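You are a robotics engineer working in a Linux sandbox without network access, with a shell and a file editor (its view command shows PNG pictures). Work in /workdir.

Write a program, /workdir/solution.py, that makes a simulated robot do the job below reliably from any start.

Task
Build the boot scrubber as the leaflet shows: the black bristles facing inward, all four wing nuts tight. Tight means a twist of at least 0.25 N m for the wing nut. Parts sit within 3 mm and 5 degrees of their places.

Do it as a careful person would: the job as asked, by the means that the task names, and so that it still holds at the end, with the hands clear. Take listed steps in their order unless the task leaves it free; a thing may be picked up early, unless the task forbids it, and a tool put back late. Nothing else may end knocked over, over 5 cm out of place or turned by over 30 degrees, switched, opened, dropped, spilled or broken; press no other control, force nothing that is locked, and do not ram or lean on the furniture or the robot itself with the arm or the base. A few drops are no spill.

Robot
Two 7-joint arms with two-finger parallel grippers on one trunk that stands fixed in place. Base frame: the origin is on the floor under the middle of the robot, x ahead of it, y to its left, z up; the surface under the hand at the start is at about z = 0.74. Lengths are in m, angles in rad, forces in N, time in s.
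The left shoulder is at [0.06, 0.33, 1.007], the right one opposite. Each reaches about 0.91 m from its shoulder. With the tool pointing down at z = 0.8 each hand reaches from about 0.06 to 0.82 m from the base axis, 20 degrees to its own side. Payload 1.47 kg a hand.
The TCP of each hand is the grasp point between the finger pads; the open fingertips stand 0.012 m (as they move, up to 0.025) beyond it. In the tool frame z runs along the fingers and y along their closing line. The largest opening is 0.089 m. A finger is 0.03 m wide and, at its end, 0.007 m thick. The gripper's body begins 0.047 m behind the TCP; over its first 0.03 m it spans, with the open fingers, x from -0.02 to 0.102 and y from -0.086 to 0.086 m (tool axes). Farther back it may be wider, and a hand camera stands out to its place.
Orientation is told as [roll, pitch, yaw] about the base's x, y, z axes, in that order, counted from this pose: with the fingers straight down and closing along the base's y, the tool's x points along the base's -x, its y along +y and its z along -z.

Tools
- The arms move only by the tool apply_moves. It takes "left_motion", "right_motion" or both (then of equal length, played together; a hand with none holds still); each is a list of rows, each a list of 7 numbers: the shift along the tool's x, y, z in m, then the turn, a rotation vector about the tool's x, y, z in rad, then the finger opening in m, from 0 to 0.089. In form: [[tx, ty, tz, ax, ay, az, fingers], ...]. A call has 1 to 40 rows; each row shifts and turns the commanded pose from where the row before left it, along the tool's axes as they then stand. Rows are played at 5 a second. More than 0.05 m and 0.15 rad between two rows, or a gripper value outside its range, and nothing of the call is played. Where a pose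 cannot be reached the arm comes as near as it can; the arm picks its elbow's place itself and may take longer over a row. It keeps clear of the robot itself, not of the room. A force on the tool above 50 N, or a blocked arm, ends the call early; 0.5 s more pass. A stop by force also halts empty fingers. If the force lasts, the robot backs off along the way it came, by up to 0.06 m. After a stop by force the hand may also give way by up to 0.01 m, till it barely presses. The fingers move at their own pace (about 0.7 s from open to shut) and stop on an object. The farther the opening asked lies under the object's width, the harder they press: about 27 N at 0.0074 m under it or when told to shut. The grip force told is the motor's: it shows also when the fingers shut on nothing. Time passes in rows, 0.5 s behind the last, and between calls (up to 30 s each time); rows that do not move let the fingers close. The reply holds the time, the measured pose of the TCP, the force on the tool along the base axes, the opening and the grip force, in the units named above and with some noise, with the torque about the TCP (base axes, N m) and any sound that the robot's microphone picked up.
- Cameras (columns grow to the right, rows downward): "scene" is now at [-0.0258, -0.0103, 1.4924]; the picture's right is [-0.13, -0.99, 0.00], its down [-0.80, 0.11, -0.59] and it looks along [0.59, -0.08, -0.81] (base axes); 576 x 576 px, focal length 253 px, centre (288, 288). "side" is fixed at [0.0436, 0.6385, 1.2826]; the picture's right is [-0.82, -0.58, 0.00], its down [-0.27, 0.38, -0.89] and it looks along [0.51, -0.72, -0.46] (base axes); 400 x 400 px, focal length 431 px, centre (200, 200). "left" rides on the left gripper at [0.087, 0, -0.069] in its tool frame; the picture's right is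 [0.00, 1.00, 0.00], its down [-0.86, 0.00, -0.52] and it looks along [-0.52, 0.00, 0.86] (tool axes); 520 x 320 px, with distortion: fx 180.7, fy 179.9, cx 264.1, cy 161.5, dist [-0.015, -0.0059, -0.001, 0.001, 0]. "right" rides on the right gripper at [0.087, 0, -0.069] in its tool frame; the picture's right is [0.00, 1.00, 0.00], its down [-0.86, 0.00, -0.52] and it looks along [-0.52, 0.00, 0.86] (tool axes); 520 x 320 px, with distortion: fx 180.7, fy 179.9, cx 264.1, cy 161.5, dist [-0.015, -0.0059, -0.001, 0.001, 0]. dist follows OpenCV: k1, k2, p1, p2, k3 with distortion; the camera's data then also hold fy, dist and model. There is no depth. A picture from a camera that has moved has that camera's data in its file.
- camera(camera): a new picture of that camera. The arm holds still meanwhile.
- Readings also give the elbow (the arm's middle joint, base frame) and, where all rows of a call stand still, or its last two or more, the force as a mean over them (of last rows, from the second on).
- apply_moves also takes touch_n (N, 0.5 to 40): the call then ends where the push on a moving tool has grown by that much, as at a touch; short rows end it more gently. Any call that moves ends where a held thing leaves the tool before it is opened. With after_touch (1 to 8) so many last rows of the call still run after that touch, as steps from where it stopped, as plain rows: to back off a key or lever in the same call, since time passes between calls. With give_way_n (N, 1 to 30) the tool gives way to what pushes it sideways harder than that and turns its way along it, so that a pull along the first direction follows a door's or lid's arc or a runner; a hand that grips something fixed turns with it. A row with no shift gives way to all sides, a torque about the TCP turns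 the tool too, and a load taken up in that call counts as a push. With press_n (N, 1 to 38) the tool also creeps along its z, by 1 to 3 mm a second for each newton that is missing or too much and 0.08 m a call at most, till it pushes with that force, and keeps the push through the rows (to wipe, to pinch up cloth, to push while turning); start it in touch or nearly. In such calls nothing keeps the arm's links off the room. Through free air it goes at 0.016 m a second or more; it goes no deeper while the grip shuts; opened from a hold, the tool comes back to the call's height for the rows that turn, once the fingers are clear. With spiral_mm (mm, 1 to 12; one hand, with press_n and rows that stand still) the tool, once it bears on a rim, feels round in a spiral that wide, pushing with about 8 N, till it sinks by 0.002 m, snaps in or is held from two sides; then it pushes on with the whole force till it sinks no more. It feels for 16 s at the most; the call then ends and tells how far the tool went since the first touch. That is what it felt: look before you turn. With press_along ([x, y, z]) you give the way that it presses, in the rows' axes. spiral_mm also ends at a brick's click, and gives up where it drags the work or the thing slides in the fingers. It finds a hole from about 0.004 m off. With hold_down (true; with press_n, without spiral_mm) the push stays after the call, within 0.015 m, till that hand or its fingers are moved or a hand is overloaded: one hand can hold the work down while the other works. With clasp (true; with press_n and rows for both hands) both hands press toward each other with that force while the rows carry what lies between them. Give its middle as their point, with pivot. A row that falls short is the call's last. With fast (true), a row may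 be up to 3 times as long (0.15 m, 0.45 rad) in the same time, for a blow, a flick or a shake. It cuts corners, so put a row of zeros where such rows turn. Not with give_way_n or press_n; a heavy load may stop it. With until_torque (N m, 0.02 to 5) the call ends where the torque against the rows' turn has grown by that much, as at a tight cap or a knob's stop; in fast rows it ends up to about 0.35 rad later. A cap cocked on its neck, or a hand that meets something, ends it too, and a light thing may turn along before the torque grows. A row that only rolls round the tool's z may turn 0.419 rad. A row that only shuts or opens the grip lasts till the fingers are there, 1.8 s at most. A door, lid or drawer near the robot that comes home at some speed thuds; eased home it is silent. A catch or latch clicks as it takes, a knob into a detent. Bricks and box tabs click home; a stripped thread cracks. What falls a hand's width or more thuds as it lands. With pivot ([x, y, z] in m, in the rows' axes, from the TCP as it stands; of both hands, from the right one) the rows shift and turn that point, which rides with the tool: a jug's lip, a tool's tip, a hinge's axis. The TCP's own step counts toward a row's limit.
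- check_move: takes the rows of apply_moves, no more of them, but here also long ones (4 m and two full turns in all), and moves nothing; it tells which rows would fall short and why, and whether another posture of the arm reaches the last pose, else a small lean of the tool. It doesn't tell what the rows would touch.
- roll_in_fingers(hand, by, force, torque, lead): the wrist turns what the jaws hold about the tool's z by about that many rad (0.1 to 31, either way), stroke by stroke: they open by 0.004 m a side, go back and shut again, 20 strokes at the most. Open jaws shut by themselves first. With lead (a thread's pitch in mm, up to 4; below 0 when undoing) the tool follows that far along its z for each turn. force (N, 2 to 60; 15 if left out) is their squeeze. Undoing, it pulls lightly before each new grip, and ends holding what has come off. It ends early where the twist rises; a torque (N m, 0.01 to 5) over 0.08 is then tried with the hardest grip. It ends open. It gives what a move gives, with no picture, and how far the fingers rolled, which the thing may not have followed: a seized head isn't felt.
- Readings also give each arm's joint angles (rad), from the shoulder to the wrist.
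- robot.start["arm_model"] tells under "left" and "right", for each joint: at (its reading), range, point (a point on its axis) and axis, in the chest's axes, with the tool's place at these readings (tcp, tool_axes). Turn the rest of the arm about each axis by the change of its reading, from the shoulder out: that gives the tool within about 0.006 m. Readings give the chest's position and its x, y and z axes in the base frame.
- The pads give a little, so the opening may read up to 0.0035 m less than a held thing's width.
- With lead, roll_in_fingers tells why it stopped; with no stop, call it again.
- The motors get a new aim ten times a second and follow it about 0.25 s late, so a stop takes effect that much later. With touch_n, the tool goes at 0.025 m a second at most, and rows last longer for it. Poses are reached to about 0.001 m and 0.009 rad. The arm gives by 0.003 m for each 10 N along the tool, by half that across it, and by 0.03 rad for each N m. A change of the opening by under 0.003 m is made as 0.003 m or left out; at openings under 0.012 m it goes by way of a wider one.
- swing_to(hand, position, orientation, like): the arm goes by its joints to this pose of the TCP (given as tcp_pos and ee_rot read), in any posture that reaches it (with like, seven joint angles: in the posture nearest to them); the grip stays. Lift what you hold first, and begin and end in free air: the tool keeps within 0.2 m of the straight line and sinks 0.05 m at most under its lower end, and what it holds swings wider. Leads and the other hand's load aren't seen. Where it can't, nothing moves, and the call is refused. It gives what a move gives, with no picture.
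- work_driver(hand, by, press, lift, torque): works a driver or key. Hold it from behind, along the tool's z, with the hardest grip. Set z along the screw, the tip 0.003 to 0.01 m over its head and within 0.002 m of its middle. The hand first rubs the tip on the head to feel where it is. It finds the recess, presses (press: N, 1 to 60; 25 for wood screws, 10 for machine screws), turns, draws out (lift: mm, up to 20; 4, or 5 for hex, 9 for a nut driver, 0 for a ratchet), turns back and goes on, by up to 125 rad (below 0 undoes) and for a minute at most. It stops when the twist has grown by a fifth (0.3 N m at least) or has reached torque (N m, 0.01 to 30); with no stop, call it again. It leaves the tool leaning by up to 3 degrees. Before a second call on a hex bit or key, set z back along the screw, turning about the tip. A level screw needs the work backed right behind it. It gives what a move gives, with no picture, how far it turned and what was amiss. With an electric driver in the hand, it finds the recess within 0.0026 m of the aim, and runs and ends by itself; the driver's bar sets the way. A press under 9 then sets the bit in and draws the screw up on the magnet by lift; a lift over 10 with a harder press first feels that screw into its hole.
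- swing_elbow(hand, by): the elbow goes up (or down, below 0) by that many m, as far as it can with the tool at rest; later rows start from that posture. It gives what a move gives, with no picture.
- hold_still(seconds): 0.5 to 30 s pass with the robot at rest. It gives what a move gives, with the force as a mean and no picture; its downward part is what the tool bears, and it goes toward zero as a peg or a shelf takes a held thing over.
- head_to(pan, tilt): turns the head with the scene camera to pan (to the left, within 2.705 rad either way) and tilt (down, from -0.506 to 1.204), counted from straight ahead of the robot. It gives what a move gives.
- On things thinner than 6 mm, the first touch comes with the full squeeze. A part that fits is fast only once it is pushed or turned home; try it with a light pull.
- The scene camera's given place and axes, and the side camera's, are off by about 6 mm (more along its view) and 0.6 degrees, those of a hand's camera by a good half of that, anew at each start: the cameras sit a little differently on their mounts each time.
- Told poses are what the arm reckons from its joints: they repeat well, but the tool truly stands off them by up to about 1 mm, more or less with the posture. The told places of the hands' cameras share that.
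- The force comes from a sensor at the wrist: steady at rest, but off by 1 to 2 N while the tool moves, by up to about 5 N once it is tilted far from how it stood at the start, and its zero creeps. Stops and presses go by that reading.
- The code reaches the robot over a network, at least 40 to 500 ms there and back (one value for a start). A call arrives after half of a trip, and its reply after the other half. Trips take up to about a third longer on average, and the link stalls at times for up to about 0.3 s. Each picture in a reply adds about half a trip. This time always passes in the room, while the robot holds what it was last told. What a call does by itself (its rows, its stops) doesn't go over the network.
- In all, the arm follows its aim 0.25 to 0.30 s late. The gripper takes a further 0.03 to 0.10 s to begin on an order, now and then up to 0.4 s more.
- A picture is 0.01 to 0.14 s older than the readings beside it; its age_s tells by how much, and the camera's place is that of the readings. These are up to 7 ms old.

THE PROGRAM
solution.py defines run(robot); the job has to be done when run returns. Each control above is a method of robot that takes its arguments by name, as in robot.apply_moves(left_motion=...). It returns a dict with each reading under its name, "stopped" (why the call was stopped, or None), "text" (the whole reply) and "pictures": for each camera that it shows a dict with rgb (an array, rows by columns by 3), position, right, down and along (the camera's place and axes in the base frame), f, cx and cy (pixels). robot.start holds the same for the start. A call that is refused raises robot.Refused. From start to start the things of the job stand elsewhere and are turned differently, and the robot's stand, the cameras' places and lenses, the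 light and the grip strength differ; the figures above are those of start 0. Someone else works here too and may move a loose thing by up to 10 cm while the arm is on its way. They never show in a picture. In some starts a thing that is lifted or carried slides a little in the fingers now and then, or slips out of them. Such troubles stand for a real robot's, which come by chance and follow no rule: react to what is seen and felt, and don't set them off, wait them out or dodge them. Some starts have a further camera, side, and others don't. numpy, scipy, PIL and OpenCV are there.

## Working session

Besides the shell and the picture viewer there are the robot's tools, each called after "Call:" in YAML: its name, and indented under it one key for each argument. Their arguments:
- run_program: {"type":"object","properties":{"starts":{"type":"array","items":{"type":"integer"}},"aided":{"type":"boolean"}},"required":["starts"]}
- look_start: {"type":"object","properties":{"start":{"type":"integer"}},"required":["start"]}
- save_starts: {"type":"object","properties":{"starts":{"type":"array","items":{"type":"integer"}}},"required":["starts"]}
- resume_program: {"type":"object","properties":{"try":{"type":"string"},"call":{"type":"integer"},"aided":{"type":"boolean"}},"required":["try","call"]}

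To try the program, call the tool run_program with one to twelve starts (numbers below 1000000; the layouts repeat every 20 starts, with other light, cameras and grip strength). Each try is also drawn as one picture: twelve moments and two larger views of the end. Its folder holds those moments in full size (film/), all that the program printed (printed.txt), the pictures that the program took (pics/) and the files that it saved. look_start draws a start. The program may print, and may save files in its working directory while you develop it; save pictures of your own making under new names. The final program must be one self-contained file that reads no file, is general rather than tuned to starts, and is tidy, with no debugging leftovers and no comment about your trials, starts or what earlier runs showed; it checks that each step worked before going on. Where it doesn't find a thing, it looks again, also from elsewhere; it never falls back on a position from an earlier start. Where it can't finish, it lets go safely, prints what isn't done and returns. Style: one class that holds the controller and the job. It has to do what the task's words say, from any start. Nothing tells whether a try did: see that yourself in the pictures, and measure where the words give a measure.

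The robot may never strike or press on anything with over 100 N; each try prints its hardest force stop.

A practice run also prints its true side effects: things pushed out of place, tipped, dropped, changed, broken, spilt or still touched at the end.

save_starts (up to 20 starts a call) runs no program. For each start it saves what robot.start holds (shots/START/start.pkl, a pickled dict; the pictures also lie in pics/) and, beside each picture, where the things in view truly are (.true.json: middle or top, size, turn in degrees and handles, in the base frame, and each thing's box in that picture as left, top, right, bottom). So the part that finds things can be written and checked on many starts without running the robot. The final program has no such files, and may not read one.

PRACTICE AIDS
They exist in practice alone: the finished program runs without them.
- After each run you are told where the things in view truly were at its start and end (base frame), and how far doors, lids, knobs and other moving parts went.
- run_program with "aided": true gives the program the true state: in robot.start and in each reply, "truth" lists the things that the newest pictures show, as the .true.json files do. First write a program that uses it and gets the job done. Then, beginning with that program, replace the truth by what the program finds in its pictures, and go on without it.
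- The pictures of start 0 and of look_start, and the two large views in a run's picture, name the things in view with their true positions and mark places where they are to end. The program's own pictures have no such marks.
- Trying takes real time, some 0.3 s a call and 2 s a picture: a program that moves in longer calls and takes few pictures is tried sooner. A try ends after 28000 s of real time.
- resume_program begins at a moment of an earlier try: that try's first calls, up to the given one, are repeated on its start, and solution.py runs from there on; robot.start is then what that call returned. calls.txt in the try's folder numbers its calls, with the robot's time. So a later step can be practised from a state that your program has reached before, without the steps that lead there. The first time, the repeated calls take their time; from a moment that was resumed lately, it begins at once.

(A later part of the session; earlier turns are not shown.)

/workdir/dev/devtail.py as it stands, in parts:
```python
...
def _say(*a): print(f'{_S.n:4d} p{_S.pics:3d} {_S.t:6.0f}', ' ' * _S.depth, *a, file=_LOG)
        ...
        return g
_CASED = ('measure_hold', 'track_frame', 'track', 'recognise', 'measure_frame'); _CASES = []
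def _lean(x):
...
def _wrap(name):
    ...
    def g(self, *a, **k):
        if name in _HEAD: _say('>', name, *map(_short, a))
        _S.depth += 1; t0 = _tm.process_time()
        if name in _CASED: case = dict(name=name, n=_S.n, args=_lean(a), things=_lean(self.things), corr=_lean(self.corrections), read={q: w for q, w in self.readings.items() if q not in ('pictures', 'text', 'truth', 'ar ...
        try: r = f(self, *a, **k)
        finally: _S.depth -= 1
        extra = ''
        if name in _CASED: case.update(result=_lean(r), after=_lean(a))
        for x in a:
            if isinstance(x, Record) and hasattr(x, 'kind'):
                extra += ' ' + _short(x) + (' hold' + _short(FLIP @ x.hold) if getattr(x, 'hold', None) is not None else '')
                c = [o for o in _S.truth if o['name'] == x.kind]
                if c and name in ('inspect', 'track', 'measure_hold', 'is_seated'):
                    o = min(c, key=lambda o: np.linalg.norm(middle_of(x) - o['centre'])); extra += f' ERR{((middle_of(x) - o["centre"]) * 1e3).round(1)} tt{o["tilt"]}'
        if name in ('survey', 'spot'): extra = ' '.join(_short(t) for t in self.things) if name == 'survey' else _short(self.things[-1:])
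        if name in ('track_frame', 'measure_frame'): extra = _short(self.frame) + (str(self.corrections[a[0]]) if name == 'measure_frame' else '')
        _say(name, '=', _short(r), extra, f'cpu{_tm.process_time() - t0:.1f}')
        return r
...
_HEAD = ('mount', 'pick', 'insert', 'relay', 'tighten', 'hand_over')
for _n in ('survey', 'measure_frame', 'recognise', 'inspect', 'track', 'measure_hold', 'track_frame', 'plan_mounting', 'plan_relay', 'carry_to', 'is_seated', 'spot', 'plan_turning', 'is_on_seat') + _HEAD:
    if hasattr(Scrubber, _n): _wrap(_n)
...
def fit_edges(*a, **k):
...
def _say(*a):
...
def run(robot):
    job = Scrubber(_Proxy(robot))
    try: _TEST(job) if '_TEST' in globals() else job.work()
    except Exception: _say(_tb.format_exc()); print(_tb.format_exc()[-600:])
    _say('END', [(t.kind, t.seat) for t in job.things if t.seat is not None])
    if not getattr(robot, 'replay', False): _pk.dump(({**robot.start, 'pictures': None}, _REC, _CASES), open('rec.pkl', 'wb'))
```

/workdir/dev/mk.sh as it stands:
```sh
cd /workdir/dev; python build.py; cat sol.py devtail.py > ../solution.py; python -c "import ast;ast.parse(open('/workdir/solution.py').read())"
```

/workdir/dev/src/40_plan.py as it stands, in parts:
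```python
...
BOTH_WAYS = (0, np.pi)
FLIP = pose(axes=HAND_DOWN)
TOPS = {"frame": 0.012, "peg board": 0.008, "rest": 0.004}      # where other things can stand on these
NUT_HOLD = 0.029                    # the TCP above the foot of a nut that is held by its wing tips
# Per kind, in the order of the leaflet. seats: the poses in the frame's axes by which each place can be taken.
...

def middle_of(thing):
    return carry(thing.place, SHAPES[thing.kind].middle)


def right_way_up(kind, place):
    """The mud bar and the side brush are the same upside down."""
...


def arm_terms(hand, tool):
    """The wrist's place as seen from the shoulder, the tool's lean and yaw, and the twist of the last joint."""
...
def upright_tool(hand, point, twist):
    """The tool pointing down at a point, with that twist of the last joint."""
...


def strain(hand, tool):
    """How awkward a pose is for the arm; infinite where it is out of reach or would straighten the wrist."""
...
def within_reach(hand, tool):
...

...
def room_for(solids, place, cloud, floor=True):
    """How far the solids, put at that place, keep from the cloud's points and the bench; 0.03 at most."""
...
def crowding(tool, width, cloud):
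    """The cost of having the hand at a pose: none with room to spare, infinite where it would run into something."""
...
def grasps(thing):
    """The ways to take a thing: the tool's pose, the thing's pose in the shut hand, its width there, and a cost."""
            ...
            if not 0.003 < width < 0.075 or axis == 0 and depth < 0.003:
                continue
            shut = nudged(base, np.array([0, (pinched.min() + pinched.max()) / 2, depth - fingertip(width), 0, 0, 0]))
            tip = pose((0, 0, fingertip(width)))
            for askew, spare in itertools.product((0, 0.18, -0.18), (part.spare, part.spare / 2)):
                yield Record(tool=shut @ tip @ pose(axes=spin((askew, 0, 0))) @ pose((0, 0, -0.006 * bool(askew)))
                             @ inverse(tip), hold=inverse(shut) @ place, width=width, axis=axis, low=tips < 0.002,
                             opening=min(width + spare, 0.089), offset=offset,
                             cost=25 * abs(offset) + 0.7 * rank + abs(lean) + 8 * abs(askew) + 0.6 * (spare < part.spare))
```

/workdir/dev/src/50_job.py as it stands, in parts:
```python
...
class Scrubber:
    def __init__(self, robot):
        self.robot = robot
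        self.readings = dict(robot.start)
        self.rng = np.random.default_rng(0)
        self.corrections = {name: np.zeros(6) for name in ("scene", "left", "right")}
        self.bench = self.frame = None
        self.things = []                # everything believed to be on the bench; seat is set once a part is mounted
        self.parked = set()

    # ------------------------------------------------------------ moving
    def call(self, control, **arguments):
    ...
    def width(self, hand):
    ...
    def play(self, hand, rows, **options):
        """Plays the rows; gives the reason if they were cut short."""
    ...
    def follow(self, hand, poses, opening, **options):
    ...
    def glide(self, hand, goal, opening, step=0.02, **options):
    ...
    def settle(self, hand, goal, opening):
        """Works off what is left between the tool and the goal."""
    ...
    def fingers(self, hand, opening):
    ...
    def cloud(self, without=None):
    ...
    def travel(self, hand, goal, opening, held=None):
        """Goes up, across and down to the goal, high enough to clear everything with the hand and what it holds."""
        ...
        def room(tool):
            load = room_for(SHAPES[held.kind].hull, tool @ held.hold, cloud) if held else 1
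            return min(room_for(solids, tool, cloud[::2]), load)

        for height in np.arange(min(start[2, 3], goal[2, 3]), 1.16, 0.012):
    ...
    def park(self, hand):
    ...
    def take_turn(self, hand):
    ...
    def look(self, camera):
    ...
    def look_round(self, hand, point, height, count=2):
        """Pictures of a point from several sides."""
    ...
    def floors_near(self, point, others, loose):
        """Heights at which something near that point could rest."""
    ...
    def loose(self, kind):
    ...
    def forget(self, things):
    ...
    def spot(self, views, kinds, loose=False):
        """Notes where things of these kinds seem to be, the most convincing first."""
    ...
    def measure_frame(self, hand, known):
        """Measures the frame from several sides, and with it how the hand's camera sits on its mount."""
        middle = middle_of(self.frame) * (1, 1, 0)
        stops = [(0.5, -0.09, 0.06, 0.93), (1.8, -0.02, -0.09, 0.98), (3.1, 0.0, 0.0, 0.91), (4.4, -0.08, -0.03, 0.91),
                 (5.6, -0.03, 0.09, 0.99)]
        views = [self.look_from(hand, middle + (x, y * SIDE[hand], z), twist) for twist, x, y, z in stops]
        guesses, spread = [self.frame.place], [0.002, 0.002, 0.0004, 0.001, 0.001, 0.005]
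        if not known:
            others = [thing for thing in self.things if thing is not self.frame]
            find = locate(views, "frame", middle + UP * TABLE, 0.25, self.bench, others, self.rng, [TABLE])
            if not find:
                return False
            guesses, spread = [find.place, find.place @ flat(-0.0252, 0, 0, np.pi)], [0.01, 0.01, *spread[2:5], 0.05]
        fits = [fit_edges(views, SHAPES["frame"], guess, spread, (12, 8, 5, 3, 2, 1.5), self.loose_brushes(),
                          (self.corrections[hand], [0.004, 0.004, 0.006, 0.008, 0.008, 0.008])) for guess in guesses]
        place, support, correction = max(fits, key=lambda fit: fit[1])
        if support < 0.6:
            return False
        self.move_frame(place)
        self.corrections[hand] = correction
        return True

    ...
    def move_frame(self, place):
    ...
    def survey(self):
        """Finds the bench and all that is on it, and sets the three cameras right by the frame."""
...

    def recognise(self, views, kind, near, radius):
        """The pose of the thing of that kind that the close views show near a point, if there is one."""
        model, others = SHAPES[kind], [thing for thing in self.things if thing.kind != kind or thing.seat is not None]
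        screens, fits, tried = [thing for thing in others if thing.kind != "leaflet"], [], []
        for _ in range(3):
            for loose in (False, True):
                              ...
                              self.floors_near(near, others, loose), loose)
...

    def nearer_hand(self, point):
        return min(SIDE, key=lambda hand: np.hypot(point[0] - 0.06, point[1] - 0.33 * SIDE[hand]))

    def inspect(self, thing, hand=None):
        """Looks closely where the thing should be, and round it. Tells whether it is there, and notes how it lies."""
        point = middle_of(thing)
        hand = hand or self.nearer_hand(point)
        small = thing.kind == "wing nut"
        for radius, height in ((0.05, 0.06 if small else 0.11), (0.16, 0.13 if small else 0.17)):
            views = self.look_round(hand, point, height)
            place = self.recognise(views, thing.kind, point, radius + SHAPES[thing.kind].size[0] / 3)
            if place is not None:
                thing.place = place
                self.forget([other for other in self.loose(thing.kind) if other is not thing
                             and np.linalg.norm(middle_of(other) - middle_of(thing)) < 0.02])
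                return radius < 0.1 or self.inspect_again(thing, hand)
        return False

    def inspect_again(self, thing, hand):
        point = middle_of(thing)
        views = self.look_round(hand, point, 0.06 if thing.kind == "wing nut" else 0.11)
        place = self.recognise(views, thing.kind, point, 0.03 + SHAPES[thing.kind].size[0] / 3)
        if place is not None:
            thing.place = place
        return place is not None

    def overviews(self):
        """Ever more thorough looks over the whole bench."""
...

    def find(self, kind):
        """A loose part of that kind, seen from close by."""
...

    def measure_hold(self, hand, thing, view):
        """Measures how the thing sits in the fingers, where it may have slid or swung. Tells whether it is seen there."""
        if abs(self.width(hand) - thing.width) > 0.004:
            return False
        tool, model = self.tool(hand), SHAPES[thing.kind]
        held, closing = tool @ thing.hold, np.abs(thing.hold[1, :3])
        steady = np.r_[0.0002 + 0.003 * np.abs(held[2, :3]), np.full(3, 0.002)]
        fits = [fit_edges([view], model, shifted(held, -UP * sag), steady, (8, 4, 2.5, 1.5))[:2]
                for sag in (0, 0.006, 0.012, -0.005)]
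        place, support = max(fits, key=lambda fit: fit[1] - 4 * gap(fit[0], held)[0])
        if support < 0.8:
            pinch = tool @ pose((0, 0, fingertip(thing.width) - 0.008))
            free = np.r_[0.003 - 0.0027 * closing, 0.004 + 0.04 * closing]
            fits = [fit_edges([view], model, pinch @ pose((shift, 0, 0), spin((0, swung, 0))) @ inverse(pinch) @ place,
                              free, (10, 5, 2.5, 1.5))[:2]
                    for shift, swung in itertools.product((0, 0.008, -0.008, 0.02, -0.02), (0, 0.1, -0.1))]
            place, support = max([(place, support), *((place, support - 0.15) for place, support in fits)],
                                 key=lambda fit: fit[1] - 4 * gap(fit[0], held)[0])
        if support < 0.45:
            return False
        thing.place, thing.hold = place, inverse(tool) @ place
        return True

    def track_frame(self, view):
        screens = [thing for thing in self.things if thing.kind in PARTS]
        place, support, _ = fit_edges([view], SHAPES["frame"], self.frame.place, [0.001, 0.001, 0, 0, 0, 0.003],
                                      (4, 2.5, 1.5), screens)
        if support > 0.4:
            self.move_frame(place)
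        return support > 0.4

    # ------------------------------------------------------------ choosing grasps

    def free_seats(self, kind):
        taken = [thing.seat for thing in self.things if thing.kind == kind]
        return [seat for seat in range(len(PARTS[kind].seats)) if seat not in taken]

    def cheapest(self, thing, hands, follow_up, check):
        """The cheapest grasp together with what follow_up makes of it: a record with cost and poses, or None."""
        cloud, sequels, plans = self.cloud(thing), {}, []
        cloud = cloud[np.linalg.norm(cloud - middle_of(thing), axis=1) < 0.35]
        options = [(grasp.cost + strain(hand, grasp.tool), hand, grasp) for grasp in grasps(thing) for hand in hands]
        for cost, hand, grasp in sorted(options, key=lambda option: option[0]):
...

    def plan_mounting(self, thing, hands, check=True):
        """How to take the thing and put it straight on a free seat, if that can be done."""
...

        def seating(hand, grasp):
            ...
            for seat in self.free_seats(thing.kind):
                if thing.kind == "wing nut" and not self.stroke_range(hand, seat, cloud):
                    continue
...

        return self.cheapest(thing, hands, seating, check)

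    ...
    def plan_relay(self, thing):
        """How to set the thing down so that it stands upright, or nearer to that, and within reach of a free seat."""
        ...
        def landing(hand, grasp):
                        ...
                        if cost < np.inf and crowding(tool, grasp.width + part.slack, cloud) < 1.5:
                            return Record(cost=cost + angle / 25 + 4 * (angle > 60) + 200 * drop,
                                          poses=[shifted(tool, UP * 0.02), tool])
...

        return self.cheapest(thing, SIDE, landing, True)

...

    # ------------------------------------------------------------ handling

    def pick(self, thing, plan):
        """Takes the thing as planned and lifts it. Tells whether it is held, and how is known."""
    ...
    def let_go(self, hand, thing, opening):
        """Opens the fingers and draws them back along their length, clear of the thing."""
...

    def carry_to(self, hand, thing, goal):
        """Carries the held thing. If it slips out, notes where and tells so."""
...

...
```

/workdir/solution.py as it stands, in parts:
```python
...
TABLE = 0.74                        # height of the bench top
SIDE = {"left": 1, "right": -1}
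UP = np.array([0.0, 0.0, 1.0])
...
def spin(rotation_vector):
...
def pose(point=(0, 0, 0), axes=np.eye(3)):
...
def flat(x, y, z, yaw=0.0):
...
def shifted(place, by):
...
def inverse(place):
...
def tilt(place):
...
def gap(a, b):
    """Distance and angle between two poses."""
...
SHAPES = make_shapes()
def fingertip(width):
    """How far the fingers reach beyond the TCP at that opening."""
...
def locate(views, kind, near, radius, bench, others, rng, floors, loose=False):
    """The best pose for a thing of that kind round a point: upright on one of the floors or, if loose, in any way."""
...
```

View /workdir/view/a0.png

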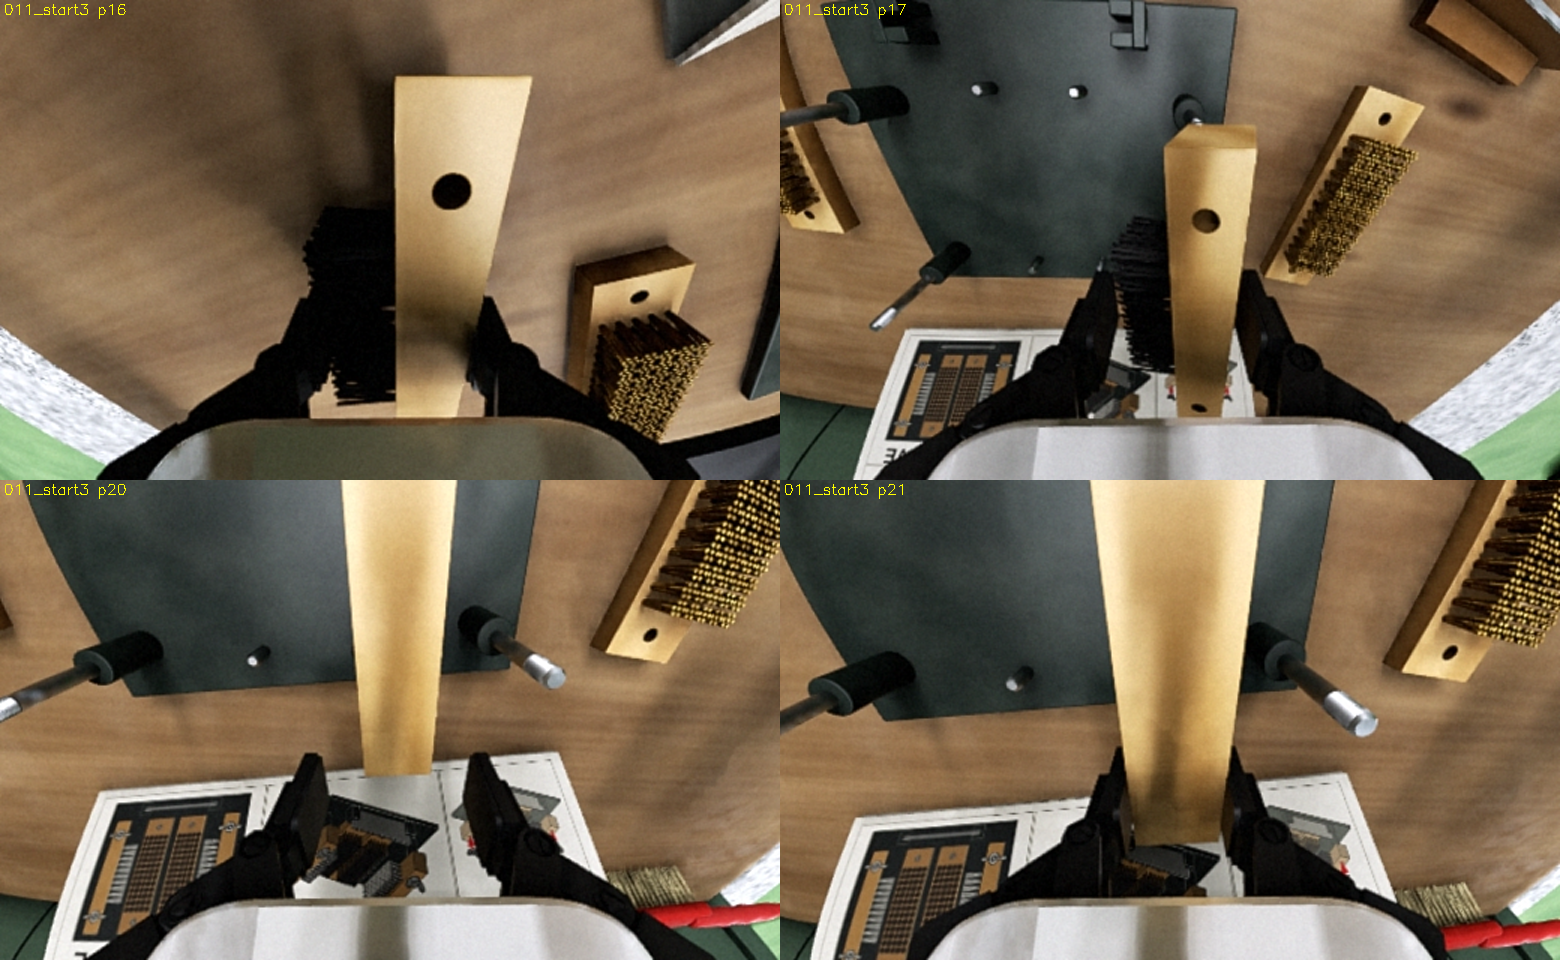

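```bash
cd /workdir/dev; cp -r src src_v1; python3 - <<'E'
p='src/40_plan.py'; s=open(p).read()
a=s.index("NUT_HOLD = 0.029"); b=s.index("def middle_of")
s=s[:a]+'''THREAD = 0.008                      # how far a nut runs down its stud, from the first turn to the side brush
SPANNER, CLEAR = 0.022, 0.052       # openings at which the fingers push a nut's wings round, and pass them by
TIGHT = 0.45                        # the twist that a nut is pulled to, in N m
# Per kind, in the order of the leaflet. seats: the poses in the frame's axes by which each place can be taken.
# entry: how far above its seat a part first meets the frame; home: from where on it is guided and may be let go.
# anchor: the point to hold it by; offsets: other places along it. tips: how far the fingertips stay above its foot.
# spare, slack: the extra opening to take it and to let it go. axes: those of its own that the fingers can close
# along, the one for mounting first. landings: tilts in degrees from which it falls upright, or a step nearer to that.
PARTS = {
    "sole brush": Record(
        seats=[[flat(0, y, 0.012, yaw) for yaw in BOTH_WAYS] for y in (-0.031, 0.031)], entry=0.020, home=0.011,
        anchor=(0, 0, 0.014), offsets=(0, 0.02, -0.02, 0.04, -0.04), tips=(0.021, 0.003), spare=0.024, slack=0.008,
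        axes=(1, 2), landings=(0, 25, 45, 90, 125)),
    "mud bar": Record(
        seats=[[flat(-0.110, 0, 0.012, yaw + np.pi / 2) for yaw in BOTH_WAYS]], entry=0.027, home=0.019,
        anchor=(0, 0, 0.0225), offsets=(0, 0.018, -0.018, 0.036, -0.036), tips=(0.017, 0.026), spare=0.026,
        slack=0.008, axes=(1, 2), landings=()),
    "side brush": Record(
        seats=[[flat(0, -0.105, 0.052)], [flat(0, 0.105, 0.052, np.pi)]], entry=0.056, home=0.028,
        anchor=(0, 0.01, 0.02), offsets=(0, 0.02, -0.02, 0.068, -0.068), tips=(0.006, 0.016, 0.028), spare=0.026,
        slack=0.014, axes=(1, 2), landings=(0, 15, 30)),
    "wing nut": Record(
        seats=[[flat(x, y, 0.092 + THREAD, yaw) for yaw in np.arange(12) * np.pi / 6]
               for x in (-0.065, 0.065) for y in (-0.105, 0.105)], entry=0.008, home=0.004,
        anchor=(0, 0, 0.015), offsets=(0,), tips=(0.004, 0.007, 0.010), spare=0.014, slack=0.013,
        axes=(0, 1), landings=(0, 15, 30, 90)),
}


'''+s[b:]
s=s.replace("cost=25 * abs(offset)","cost=45 * abs(offset)")
open(p,'w').write(s)

p='src/50_job.py'; s=open(p).read()
def swap(name,nxt,new):
    global s
    a=s.index("    def %s("%name); b=s.index(nxt,a+10) if not nxt.isidentifier() else s.index("    def %s("%nxt,a+10)
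    s=s[:a]+new+s[b:]
s=s.replace('''            load = room_for(SHAPES[held.kind].hull, tool @ held.hold, cloud) if held else 1
            return min(room_for(solids, tool, cloud[::2]), load)
''','''            loads = [shifted(tool @ held.hold, -UP * sag) for sag in (0, 0.02)] if held else []
            return min(room_for(solids, tool, cloud[::2]), 1, *(room_for(SHAPES[held.kind].hull, q, cloud) for q in loads))
''')
swap('recognise','nearer_hand','''    def recognise(self, views, kind, near, radius, guesses):
        """The pose of the thing of that kind that the close views show near a point, if there is one."""
        model, others = SHAPES[kind], [thing for thing in self.things if thing.kind != kind or thing.seat is not None]
        screens, step = [thing for thing in others if thing.kind != "leaflet"], model.size[0] / 40 + 0.002

        def fitted(guess, loose):
            spread = [step, step, 0.002 + 0.003 * loose, 0.15 * loose, 0.15 * loose, 0.1]
            place, support, _ = fit_edges(views, model, guess, spread, (7, 4, 2.5, 1.5), screens)
            return Record(kind=kind, place=place, support=support, merit=support - 0.07 * loose)

        fits, tried = [fitted(guess, tilt(guess) > 0.02) for guess in guesses], []
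        fits = [fit for fit in fits if fit.support > 0.6]
        for _ in range(3):
            finds = [(locate(views, kind, near, radius, self.bench, others + tried, self.rng,
                             self.floors_near(near, others, loose), loose), loose) for loose in (False, True)]
            fresh = [fitted(find.place, loose) for find, loose in finds if find and find.quality > 0.4]
            best = max(fits + fresh, key=lambda fit: fit.merit, default=None)
            if best and best.support > 0.5:
                slid = [fitted(best.place @ pose((x, 0, 0)), tilt(best.place) > 0.02) for x in (-1.5 * step, 1.5 * step)]
                return right_way_up(kind, max([best, *slid], key=lambda fit: fit.merit + 0.02 * (fit is best)).place)
            if not fresh:
                break
            tried.append(max(fresh, key=lambda fit: fit.merit))
        return None

''')
swap('inspect','overviews','''    def inspect(self, thing, hand=None):
        """Looks closely where the thing should be, and round it. Tells whether it is there, and notes how it lies."""
        hand = hand or self.nearer_hand(middle_of(thing))
        if self.look_for(thing, hand, 0.05):
            return True
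        return self.look_for(thing, hand, 0.16) and self.look_for(thing, self.nearer_hand(middle_of(thing)), 0.04)

    def look_for(self, thing, hand, radius):
        point, length = middle_of(thing), SHAPES[thing.kind].size[0]
        views = self.look_round(hand, point, 0.02 + 0.6 * radius + 0.35 * length)
        guesses = [thing.place]
        if np.linalg.norm(point - middle_of(self.frame)) < 0.17:
            self.frame_sure = self.track_frame(views)
            seats = [self.frame.place @ local for seat in self.free_seats(thing.kind) for local in PARTS[thing.kind].seats[seat]]
            guesses += [seat for seat in seats if gap(seat, thing.place)[0] < 0.04 and gap(seat, thing.place)[1] < 0.5]
        place = self.recognise(views, thing.kind, point, radius + length / 3, guesses)
        if place is not None:
            thing.place = place
            self.forget([other for other in self.loose(thing.kind) if other is not thing
                         and np.linalg.norm(middle_of(other) - middle_of(thing)) < 0.02])
        return place is not None

''')
swap('find','track','''    def find(self, kind, latest, hand):
        """A loose part of that kind, seen from close by: the one that was handled last, if it is still about."""
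        if latest:
            if self.inspect(latest, hand):
                return latest
            self.forget([latest])
        overviews = self.overviews()
        while True:
            while self.loose(kind):
                plans = [(self.plan_mounting(thing, False), thing) for thing in self.loose(kind)]
                plan, thing = min(plans, key=lambda pair: pair[0].cost if pair[0] else np.inf)
                if self.inspect(thing, plan and plan.hand):
                    return thing
                self.forget([thing])
            views = next(overviews, None)
            if not views:
                raise RuntimeError(f"no loose {kind} was found")
            self.spot(views, [kind] * (len(self.free_seats(kind)) + 1), loose=True)

''')
swap('measure_hold','    # ------------------------------------------------------------ choosing','''    def measure_hold(self, hand, thing, view):
        """Measures how the thing sits in the fingers, where it may have slid or swung. Tells whether it is seen there."""
        if abs(self.width(hand) - thing.width) > 0.004:
            return False
        tool, model = self.tool(hand), SHAPES[thing.kind]
        held, closing = tool @ thing.hold, np.abs(thing.hold[1, :3])
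        pinch = tool @ pose((0, 0, fingertip(thing.width) - 0.008))

        def merit(fit):
            return fit[1] - 3 * gap(fit[0], held)[0]

        steady = np.r_[0.0002 + 0.003 * np.abs(held[2, :3]), np.full(3, 0.002)]
        fits = [fit_edges([view], model, shifted(held, -UP * sag), steady, (8, 4, 2.5, 1.5))[:2]
                for sag in (0, 0.006, 0.012, 0.019, -0.005)]
        if max(fits, key=merit)[1] < 0.75:
            free = np.r_[0.003 - 0.0027 * closing, 0.004 + 0.04 * closing]
            for shift, sag, swung in itertools.product((0, 0.008, -0.008, 0.02, -0.02), (0, 0.009, 0.02),
                                                       (0, 0.1, -0.1, 0.25, -0.25)):
                guess = pinch @ pose((shift, 0, sag), spin((0, swung, 0))) @ inverse(pinch) @ held
                place, support, _ = fit_edges([view], model, guess, free, (10, 5, 2.5, 1.5))
                fits.append((place, support - 0.15))
        place, support = max(fits, key=merit)
        if support < 0.45:
            return False
        thing.place, thing.hold = place, inverse(tool) @ place
        return True

    def track_frame(self, views):
        """Follows small shifts of the frame in new pictures. Tells whether it is still there."""
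        screens, best = [thing for thing in self.things if thing.kind in PARTS], (None, 0)
        for x, y, yaw in sorted(itertools.product((0, 0.008, -0.008), (0, 0.008, -0.008), (0, 0.05, -0.05)), key=np.count_nonzero):
            fit = fit_edges(views, SHAPES["frame"], self.frame.place @ flat(x, y, 0, yaw), [0.002, 0.002, 0, 0, 0, 0.006],
                            (6, 3, 1.5), screens)
            best = max(best, fit, key=lambda fit: fit[1])
            if best[1] > 0.68:
                break
        if best[1] > 0.5:
            self.move_frame(best[0])
        return best[1] > 0.5

''')
s=s.replace("def plan_mounting(self, thing, hands, check=True):","def plan_mounting(self, thing, check=True):").replace("return self.cheapest(thing, hands, seating, check)","return self.cheapest(thing, seating, check)")
s=s.replace("return self.cheapest(thing, SIDE, landing, True)","return self.cheapest(thing, landing, True)").replace("def cheapest(self, thing, hands, follow_up, check):","def cheapest(self, thing, follow_up, check):").replace("for grasp in grasps(thing) for hand in hands]","for grasp in grasps(thing) for hand in SIDE]")
s=s.replace("        self.parked = set()\n","        self.frame_sure = False\n        self.parked = set()\n",1)
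s=s.replace('''        self.move_frame(place)
        self.corrections[hand] = correction
''','''        self.move_frame(place)
        self.corrections[hand], self.frame_sure = correction, True
''')
s=s.replace("others = [thing for thing in self.things if thing is not self.frame]","others = [thing for thing in self.things if thing is not self.frame and thing.seat is None]")
swap('stroke_range','    # ------------------------------------------------------------ handling','''    def spanner_point(self, seat):
        """Where the TCP is while the fingers turn the nut on that stud."""
        return (self.frame.place @ PARTS["wing nut"].seats[seat][0])[:3, 3] + UP * (0.006 - THREAD + fingertip(SPANNER))

    def stroke_range(self, hand, seat, cloud):
        """The twists at which a tightening half turn on that stud begins and ends, if the hand can make one."""
        point = self.spanner_point(seat)
        if strain(hand, upright_tool(hand, point + UP * 0.02, 3)) == np.inf:
            return None
        tall = cloud[cloud[:, 2] > point[2] + 0.01]
        twists = 0.3 + np.arange(14) * np.pi / 8
        costs = [crowding(upright_tool(hand, point, twist), CLEAR, tall) for twist in twists]
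        cost, low = min((max(costs[k:k + 9]) + 0.1 * abs(k - 3), twists[k]) for k in range(6))
        return (low, low + np.pi)[::-SIDE[hand]] if cost < np.inf else None

''')
a=s.index("    def carry_to(")
s=s[:a]+'''    def still_held(self, hand, thing):
        """Notes where the held thing is now. If it has slipped out, notes where it fell and tells so."""
        thing.place = self.tool(hand) @ thing.hold
        if self.width(hand) < min(thing.width - 0.003, 0.02):
            thing.place = shifted(thing.place, UP * (TABLE - thing.place[2, 3]))
            thing.hold = None
        return thing.hold is not None

    def carry_to(self, hand, thing, goal):
        self.travel(hand, within_reach(hand, goal), 0, thing)
        return self.still_held(hand, thing)

    def set_down(self, hand, thing, goal):
        """Brings the held thing to where the tool is at that pose, lowers it until it stands and lets go."""
        if self.carry_to(hand, thing, shifted(goal, UP * 0.035)):
            self.glide(hand, shifted(goal, UP * 0.012), 0, 0.005, touch_n=4)
            self.sink(hand, self.tool(hand)[2, 3] - goal[2, 3] + 0.002, 4)
            if self.still_held(hand, thing):
                self.let_go(hand, thing, self.width(hand) + PARTS[thing.kind].slack)

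    def sink(self, hand, depth, force):
        """Lowers what the hand holds straight down, slowly, until it meets that force."""
        start, depths = self.tool(hand), np.arange(0.001, max(depth, 0) + 0.0015, 0.001)
        self.follow(hand, [shifted(start, -UP * z) for z in depths], 0, touch_n=force)

    def wiggle(self, hand):
        """Leans lightly on what the held part has met and stirs it, so that it slips off a rim."""
        start, steps = self.tool(hand), np.arange(1, 27)
        radii = np.minimum(0.0004 + 0.00006 * steps, 0.0006 * (26 - steps))
        poses = [pose(start[:3, 3] + radius * spin(UP * 0.8 * k)[0] - UP * min(0.0003 * k, 0.001 + 0.00004 * k),
                      spin(UP * 8 * radius * np.sin(1.3 * k)) @ start[:3, :3]) for k, radius in zip(steps, radii)]
        self.follow(hand, poses, 0, touch_n=15)

    def lower(self, hand, goal):
        """Lowers the held part toward the goal, wiggling where it catches. Gives the height that is left."""
        last = np.inf
        while True:
            self.sink(hand, self.tool(hand)[2, 3] - goal[2, 3] + 0.001, 4)
            height = self.tool(hand)[2, 3] - goal[2, 3]
            if height < 0.002 or height > last - 0.004 or self.width(hand) < 0.002:
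                return height
            self.wiggle(hand)
            last = height

    def insert(self, thing, plan):
        """Puts the held part on its seat, looking at part and frame before each try. Tells whether it went on."""
        hand, part = plan.hand, PARTS[thing.kind]
        height = part.entry + 0.003
        if not self.carry_to(hand, thing, self.frame.place @ shifted(plan.local, UP * (height + 0.03)) @ inverse(thing.hold)):
            return False
        for attempt in range(7):
            view = self.look(hand)
            if not self.still_held(hand, thing) or not self.measure_hold(hand, thing, view):
                return False
            self.frame_sure = self.track_frame([view])
            if not self.frame_sure:
                return False
            aside = pose(0.0007 * np.sqrt(max(attempt - 2, 0)) * spin(UP * 2.4 * attempt)[0])
            goal = self.frame.place @ plan.local @ aside @ inverse(thing.hold)
            if not attempt:
                self.glide(hand, shifted(goal, UP * (height + 0.003)), 0, 0.008, touch_n=5)
                continue
            self.settle(hand, shifted(goal, UP * height), 0)
            height = self.lower(hand, goal)
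            if height < part.home:
                return self.still_held(hand, thing)
            height = min(height + 0.006, part.entry + 0.003)
            self.glide(hand, shifted(self.tool(hand), UP * 0.007), 0)
        return False

    def seat_of(self, thing):
        """The free seat that the thing sits on, if any."""
        for seat in self.free_seats(thing.kind):
            for local in PARTS[thing.kind].seats[seat]:
                off = inverse(self.frame.place @ local) @ thing.place
                if thing.kind == "wing nut":
                    fits = -THREAD - 0.003 < off[2, 3] < 0.003 and tilt(off) < 0.2
                else:
                    fits = abs(off[2, 3]) + 0.065 * abs(off[2, 0]) < 0.003 and gap(off, np.eye(4))[1] < 0.09
                if fits and np.hypot(*off[:2, 3]) < 0.0035:
                    return seat
        return None

    def twist_felt(self, hand):
        return self.call("hold_still", seconds=0.5)[hand + "_wrist_torque"][2]

    def turn(self, hand, angle, step, opening, **options):
        count = int(abs(angle) / step) + 1
        return self.play(hand, [[0, 0, 0, 0, 0, angle / count, opening]] * count, **options)

    def tighten(self, hand, thing):
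        """Runs the nut down its stud in half turns, the fingers as a spanner on its wings. Gives the twist reached."""
        begin, end = self.stroke_range(hand, thing.seat, self.cloud(thing))
        point = self.spanner_point(thing.seat)
        level = upright_tool(hand, point, end)
        left = (np.arctan2(*thing.place[1::-1, 0]) - np.arctan2(*level[1::-1, 0])) % np.pi
        start = upright_tool(hand, point, end + SIDE[hand] * left)
        self.take_turn(hand)
        self.travel(hand, shifted(start, UP * 0.03), CLEAR)
        self.glide(hand, start, CLEAR, 0.008, touch_n=5)
        twist = 0.0
        for stroke in range(20):
            self.settle(hand, start, CLEAR)
            zero = self.readings[hand + "_wrist_torque"][2]
            self.fingers(hand, SPANNER)
            if twist > 0.15 or self.turn(hand, left, 0.39 if stroke < 10 else 0.15, SPANNER, until_torque=0.12):
                while (twist := self.twist_felt(hand) - zero) < TIGHT and (
                        SIDE[hand] * (arm_terms(hand, self.tool(hand)).twist - end) > -0.2):
                    self.turn(hand, 0.04, 0.05, SPANNER)
            self.fingers(hand, CLEAR)
            if twist >= TIGHT:
                break
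            left = np.pi + SIDE[hand] * (arm_terms(hand, self.tool(hand)).twist - end)
            start = upright_tool(hand, point, end + SIDE[hand] * left)
            self.turn(hand, -np.pi, 0.4, CLEAR)
        thing.place = self.tool(hand) @ flat(0, 0, 0.006 + fingertip(SPANNER), -0.55) @ FLIP
        self.glide(hand, within_reach(hand, shifted(self.tool(hand), UP * 0.03)), CLEAR)
        return twist

    # ------------------------------------------------------------ the job

    def mount(self, kind):
        """Puts one more part of that kind in its place."""
        thing = hand = None
        for _ in range(16):
            thing = self.find(kind, thing, hand)
            if not self.frame_sure and not self.measure_frame(self.nearer_hand(middle_of(self.frame)), False):
                raise RuntimeError("the frame is not where it was")
            thing.seat = self.seat_of(thing)
            if thing.seat is not None:
                return thing, hand
            plan = self.plan_mounting(thing) or self.plan_relay(thing)
            if not plan:
                raise RuntimeError(f"there is no way to take the {kind}")
            hand = plan.hand
            if not self.pick(thing, plan):
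                continue
            if plan.seat is None:
                self.set_down(hand, thing, plan.poses[-1])
            elif self.insert(thing, plan):
                self.let_go(hand, thing, thing.width + PARTS[kind].slack)
            elif thing.hold is not None:
                self.set_down(hand, thing, plan.grasp.tool)
        raise RuntimeError(f"a {kind} would not go into its place")

    def fasten(self, thing, hand):
        """Tightens a nut and looks whether it has come down on the brush."""
        seat = thing.seat
        twist = self.tighten(hand or self.nearer_hand(middle_of(thing)), thing)
        thing.seat = None
        seen = self.inspect(thing, hand)
        thing.seat = seat
        print("nut", seat, twist, seen, thing.place[2, 3])

    def work(self):
        try:
            self.survey()
            for kind in PARTS:
                while self.free_seats(kind):
                    thing, hand = self.mount(kind)
                    if kind == "wing nut":
                        self.fasten(thing, hand)
            print("The boot scrubber is built.")
        except (RuntimeError, self.robot.Refused) as trouble:
            print("Not finished:", trouble)
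        for hand in SIDE:
            self.park(hand)


def run(robot):
    Scrubber(robot).work()
'''
s=s.replace("return Record(cost=cost + angle / 25 + 4 * (angle > 60) + 200 * drop,","return Record(cost=cost + angle / 25 + 4 * (angle > 60) + 200 * drop, seat=None,")
open(p,'w').write(s)

p='devtail.py'; s=open(p).read()
s=s.replace("if not getattr(robot, 'replay', False): _pk.dump(({**robot.start, 'pictures': None}, _REC, _CASES)","if not globals().get('_REPLAY'): _pk.dump(({**robot.start, 'pictures': None}, _REC, _CASES)")
s=s.replace("_CASED = ('measure_hold', 'track_frame', 'track', 'recognise', 'measure_frame')","_CASED = ('measure_hold', 'track_frame', 'track', 'recognise', 'measure_frame', 'mount', 'tighten', 'insert', 'plan_relay')")
s=s.replace("'is_seated', 'spot', 'plan_turning', 'is_on_seat')","'seat_of', 'spot', 'lower', 'twist_felt', 'set_down')").replace("('inspect', 'track', 'measure_hold', 'is_seated')","('inspect', 'track', 'measure_hold')")
open(p,'w').write(s)
E
cat > x2.py <<'E'


def _TEST(job):
    f = [o for o in job.robot.start['truth'] if 'frame' in o['name']][0]['centre']
    if min(np.hypot(q[0] - f[0], q[1] - f[1]) for q in ((0.45, 0.029), (0.423, 0.005), (0.505, 0.084))) < 0.003:
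        del PARTS['sole brush'], PARTS['mud bar']
    job.work()
_turn = Scrubber.turn
def _t(self, hand, angle, step, opening, **o):
    if angle < 0:
        self.look(hand); p = self.tool(hand)[:2, 3]; c = [o for o in _S.truth if o['name'] == 'wing nut']
        if c: q = min(c, key=lambda o: np.linalg.norm(np.array(o['centre'][:2]) - p)); _say('TRUTH', q['centre'], q['yaw'], q['tilt'], [(f['centre'], f['yaw']) for f in _S.truth if 'frame' in f['name']])
    r = _turn(self, hand, angle, step, opening, **o)
    if angle == 0.04: _say('CURVE tw%.3f' % arm_terms(hand, self.tool(hand)).twist, self.readings[hand + '_wrist_torque'], self.readings[hand + '_force'], self.width(hand), self.readings[hand + '_grip_force'])
    return r
Scrubber.turn = _t
E
sh mk.sh; cat x2.py >> ../solution.py; python3 -m pyflakes ../solution.py 2>/dev/null | head; grep -n "def pick" -A36 src/50_job.py | head -60
```

```text
469:    def pick(self, thing, plan):
470-        """Takes the thing as planned and lifts it. Tells whether it is held, and how is known."""
471-        hand, grasp = plan.hand, plan.grasp
472-        relative = inverse(thing.place) @ grasp.tool
473-        top = carry(inverse(grasp.tool) @ thing.place, SHAPES[thing.kind].corners)[:, 2].min()
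474-        back = pose((0, 0, top - fingertip(grasp.opening) - 0.018))
475-        self.take_turn(hand)
476-        self.travel(hand, within_reach(hand, grasp.tool @ back), grasp.opening)
477-        if not self.track(thing, self.look(hand)):
478-            return False
479-        goal = thing.place @ relative
480-        near = goal @ pose((0, 0, back[2, 3] + 0.012))
481-        self.glide(hand, near, grasp.opening, touch_n=6)
482-        self.settle(hand, near, grasp.opening)
483-        beyond = pose((0, 0, 0.004 + fingertip(grasp.width) - fingertip(grasp.opening)) * UP * grasp.low)
484-        touched = self.glide(hand, goal @ beyond, grasp.opening, 0.005 if grasp.low else 0.01, touch_n=4 if grasp.low else 6)
485-        short = (inverse(self.tool(hand)) @ goal)[2, 3]
486-        if touched and short > 0.004:
487-            self.glide(hand, within_reach(hand, goal @ back), grasp.opening)
488-            return False
489-        self.settle(hand, shifted(goal, UP * 0.0005 * grasp.low), grasp.opening)
490-        self.fingers(hand, 0)
491-        thing.hold, thing.width = grasp.hold, grasp.width
492-        if abs(self.width(hand) - grasp.width) < 0.004:
493-            thing.width = self.width(hand)
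494-            self.glide(hand, within_reach(hand, shifted(self.tool(hand), UP * 0.02)), 0, 0.008)
495-            if self.measure_hold(hand, thing, self.look(hand)):
496-                return True
497-            if self.width(hand) > 0.002:
498-                self.glide(hand, goal, 0, 0.008, touch_n=5)
499-        self.let_go(hand, thing, grasp.opening)
500-        return False
501-
502-    def let_go(self, hand, thing, opening):
503-        """Opens the fingers and draws them back along their length, clear of the thing."""
504-        self.fingers(hand, opening)
505-        tool = self.tool(hand)
```

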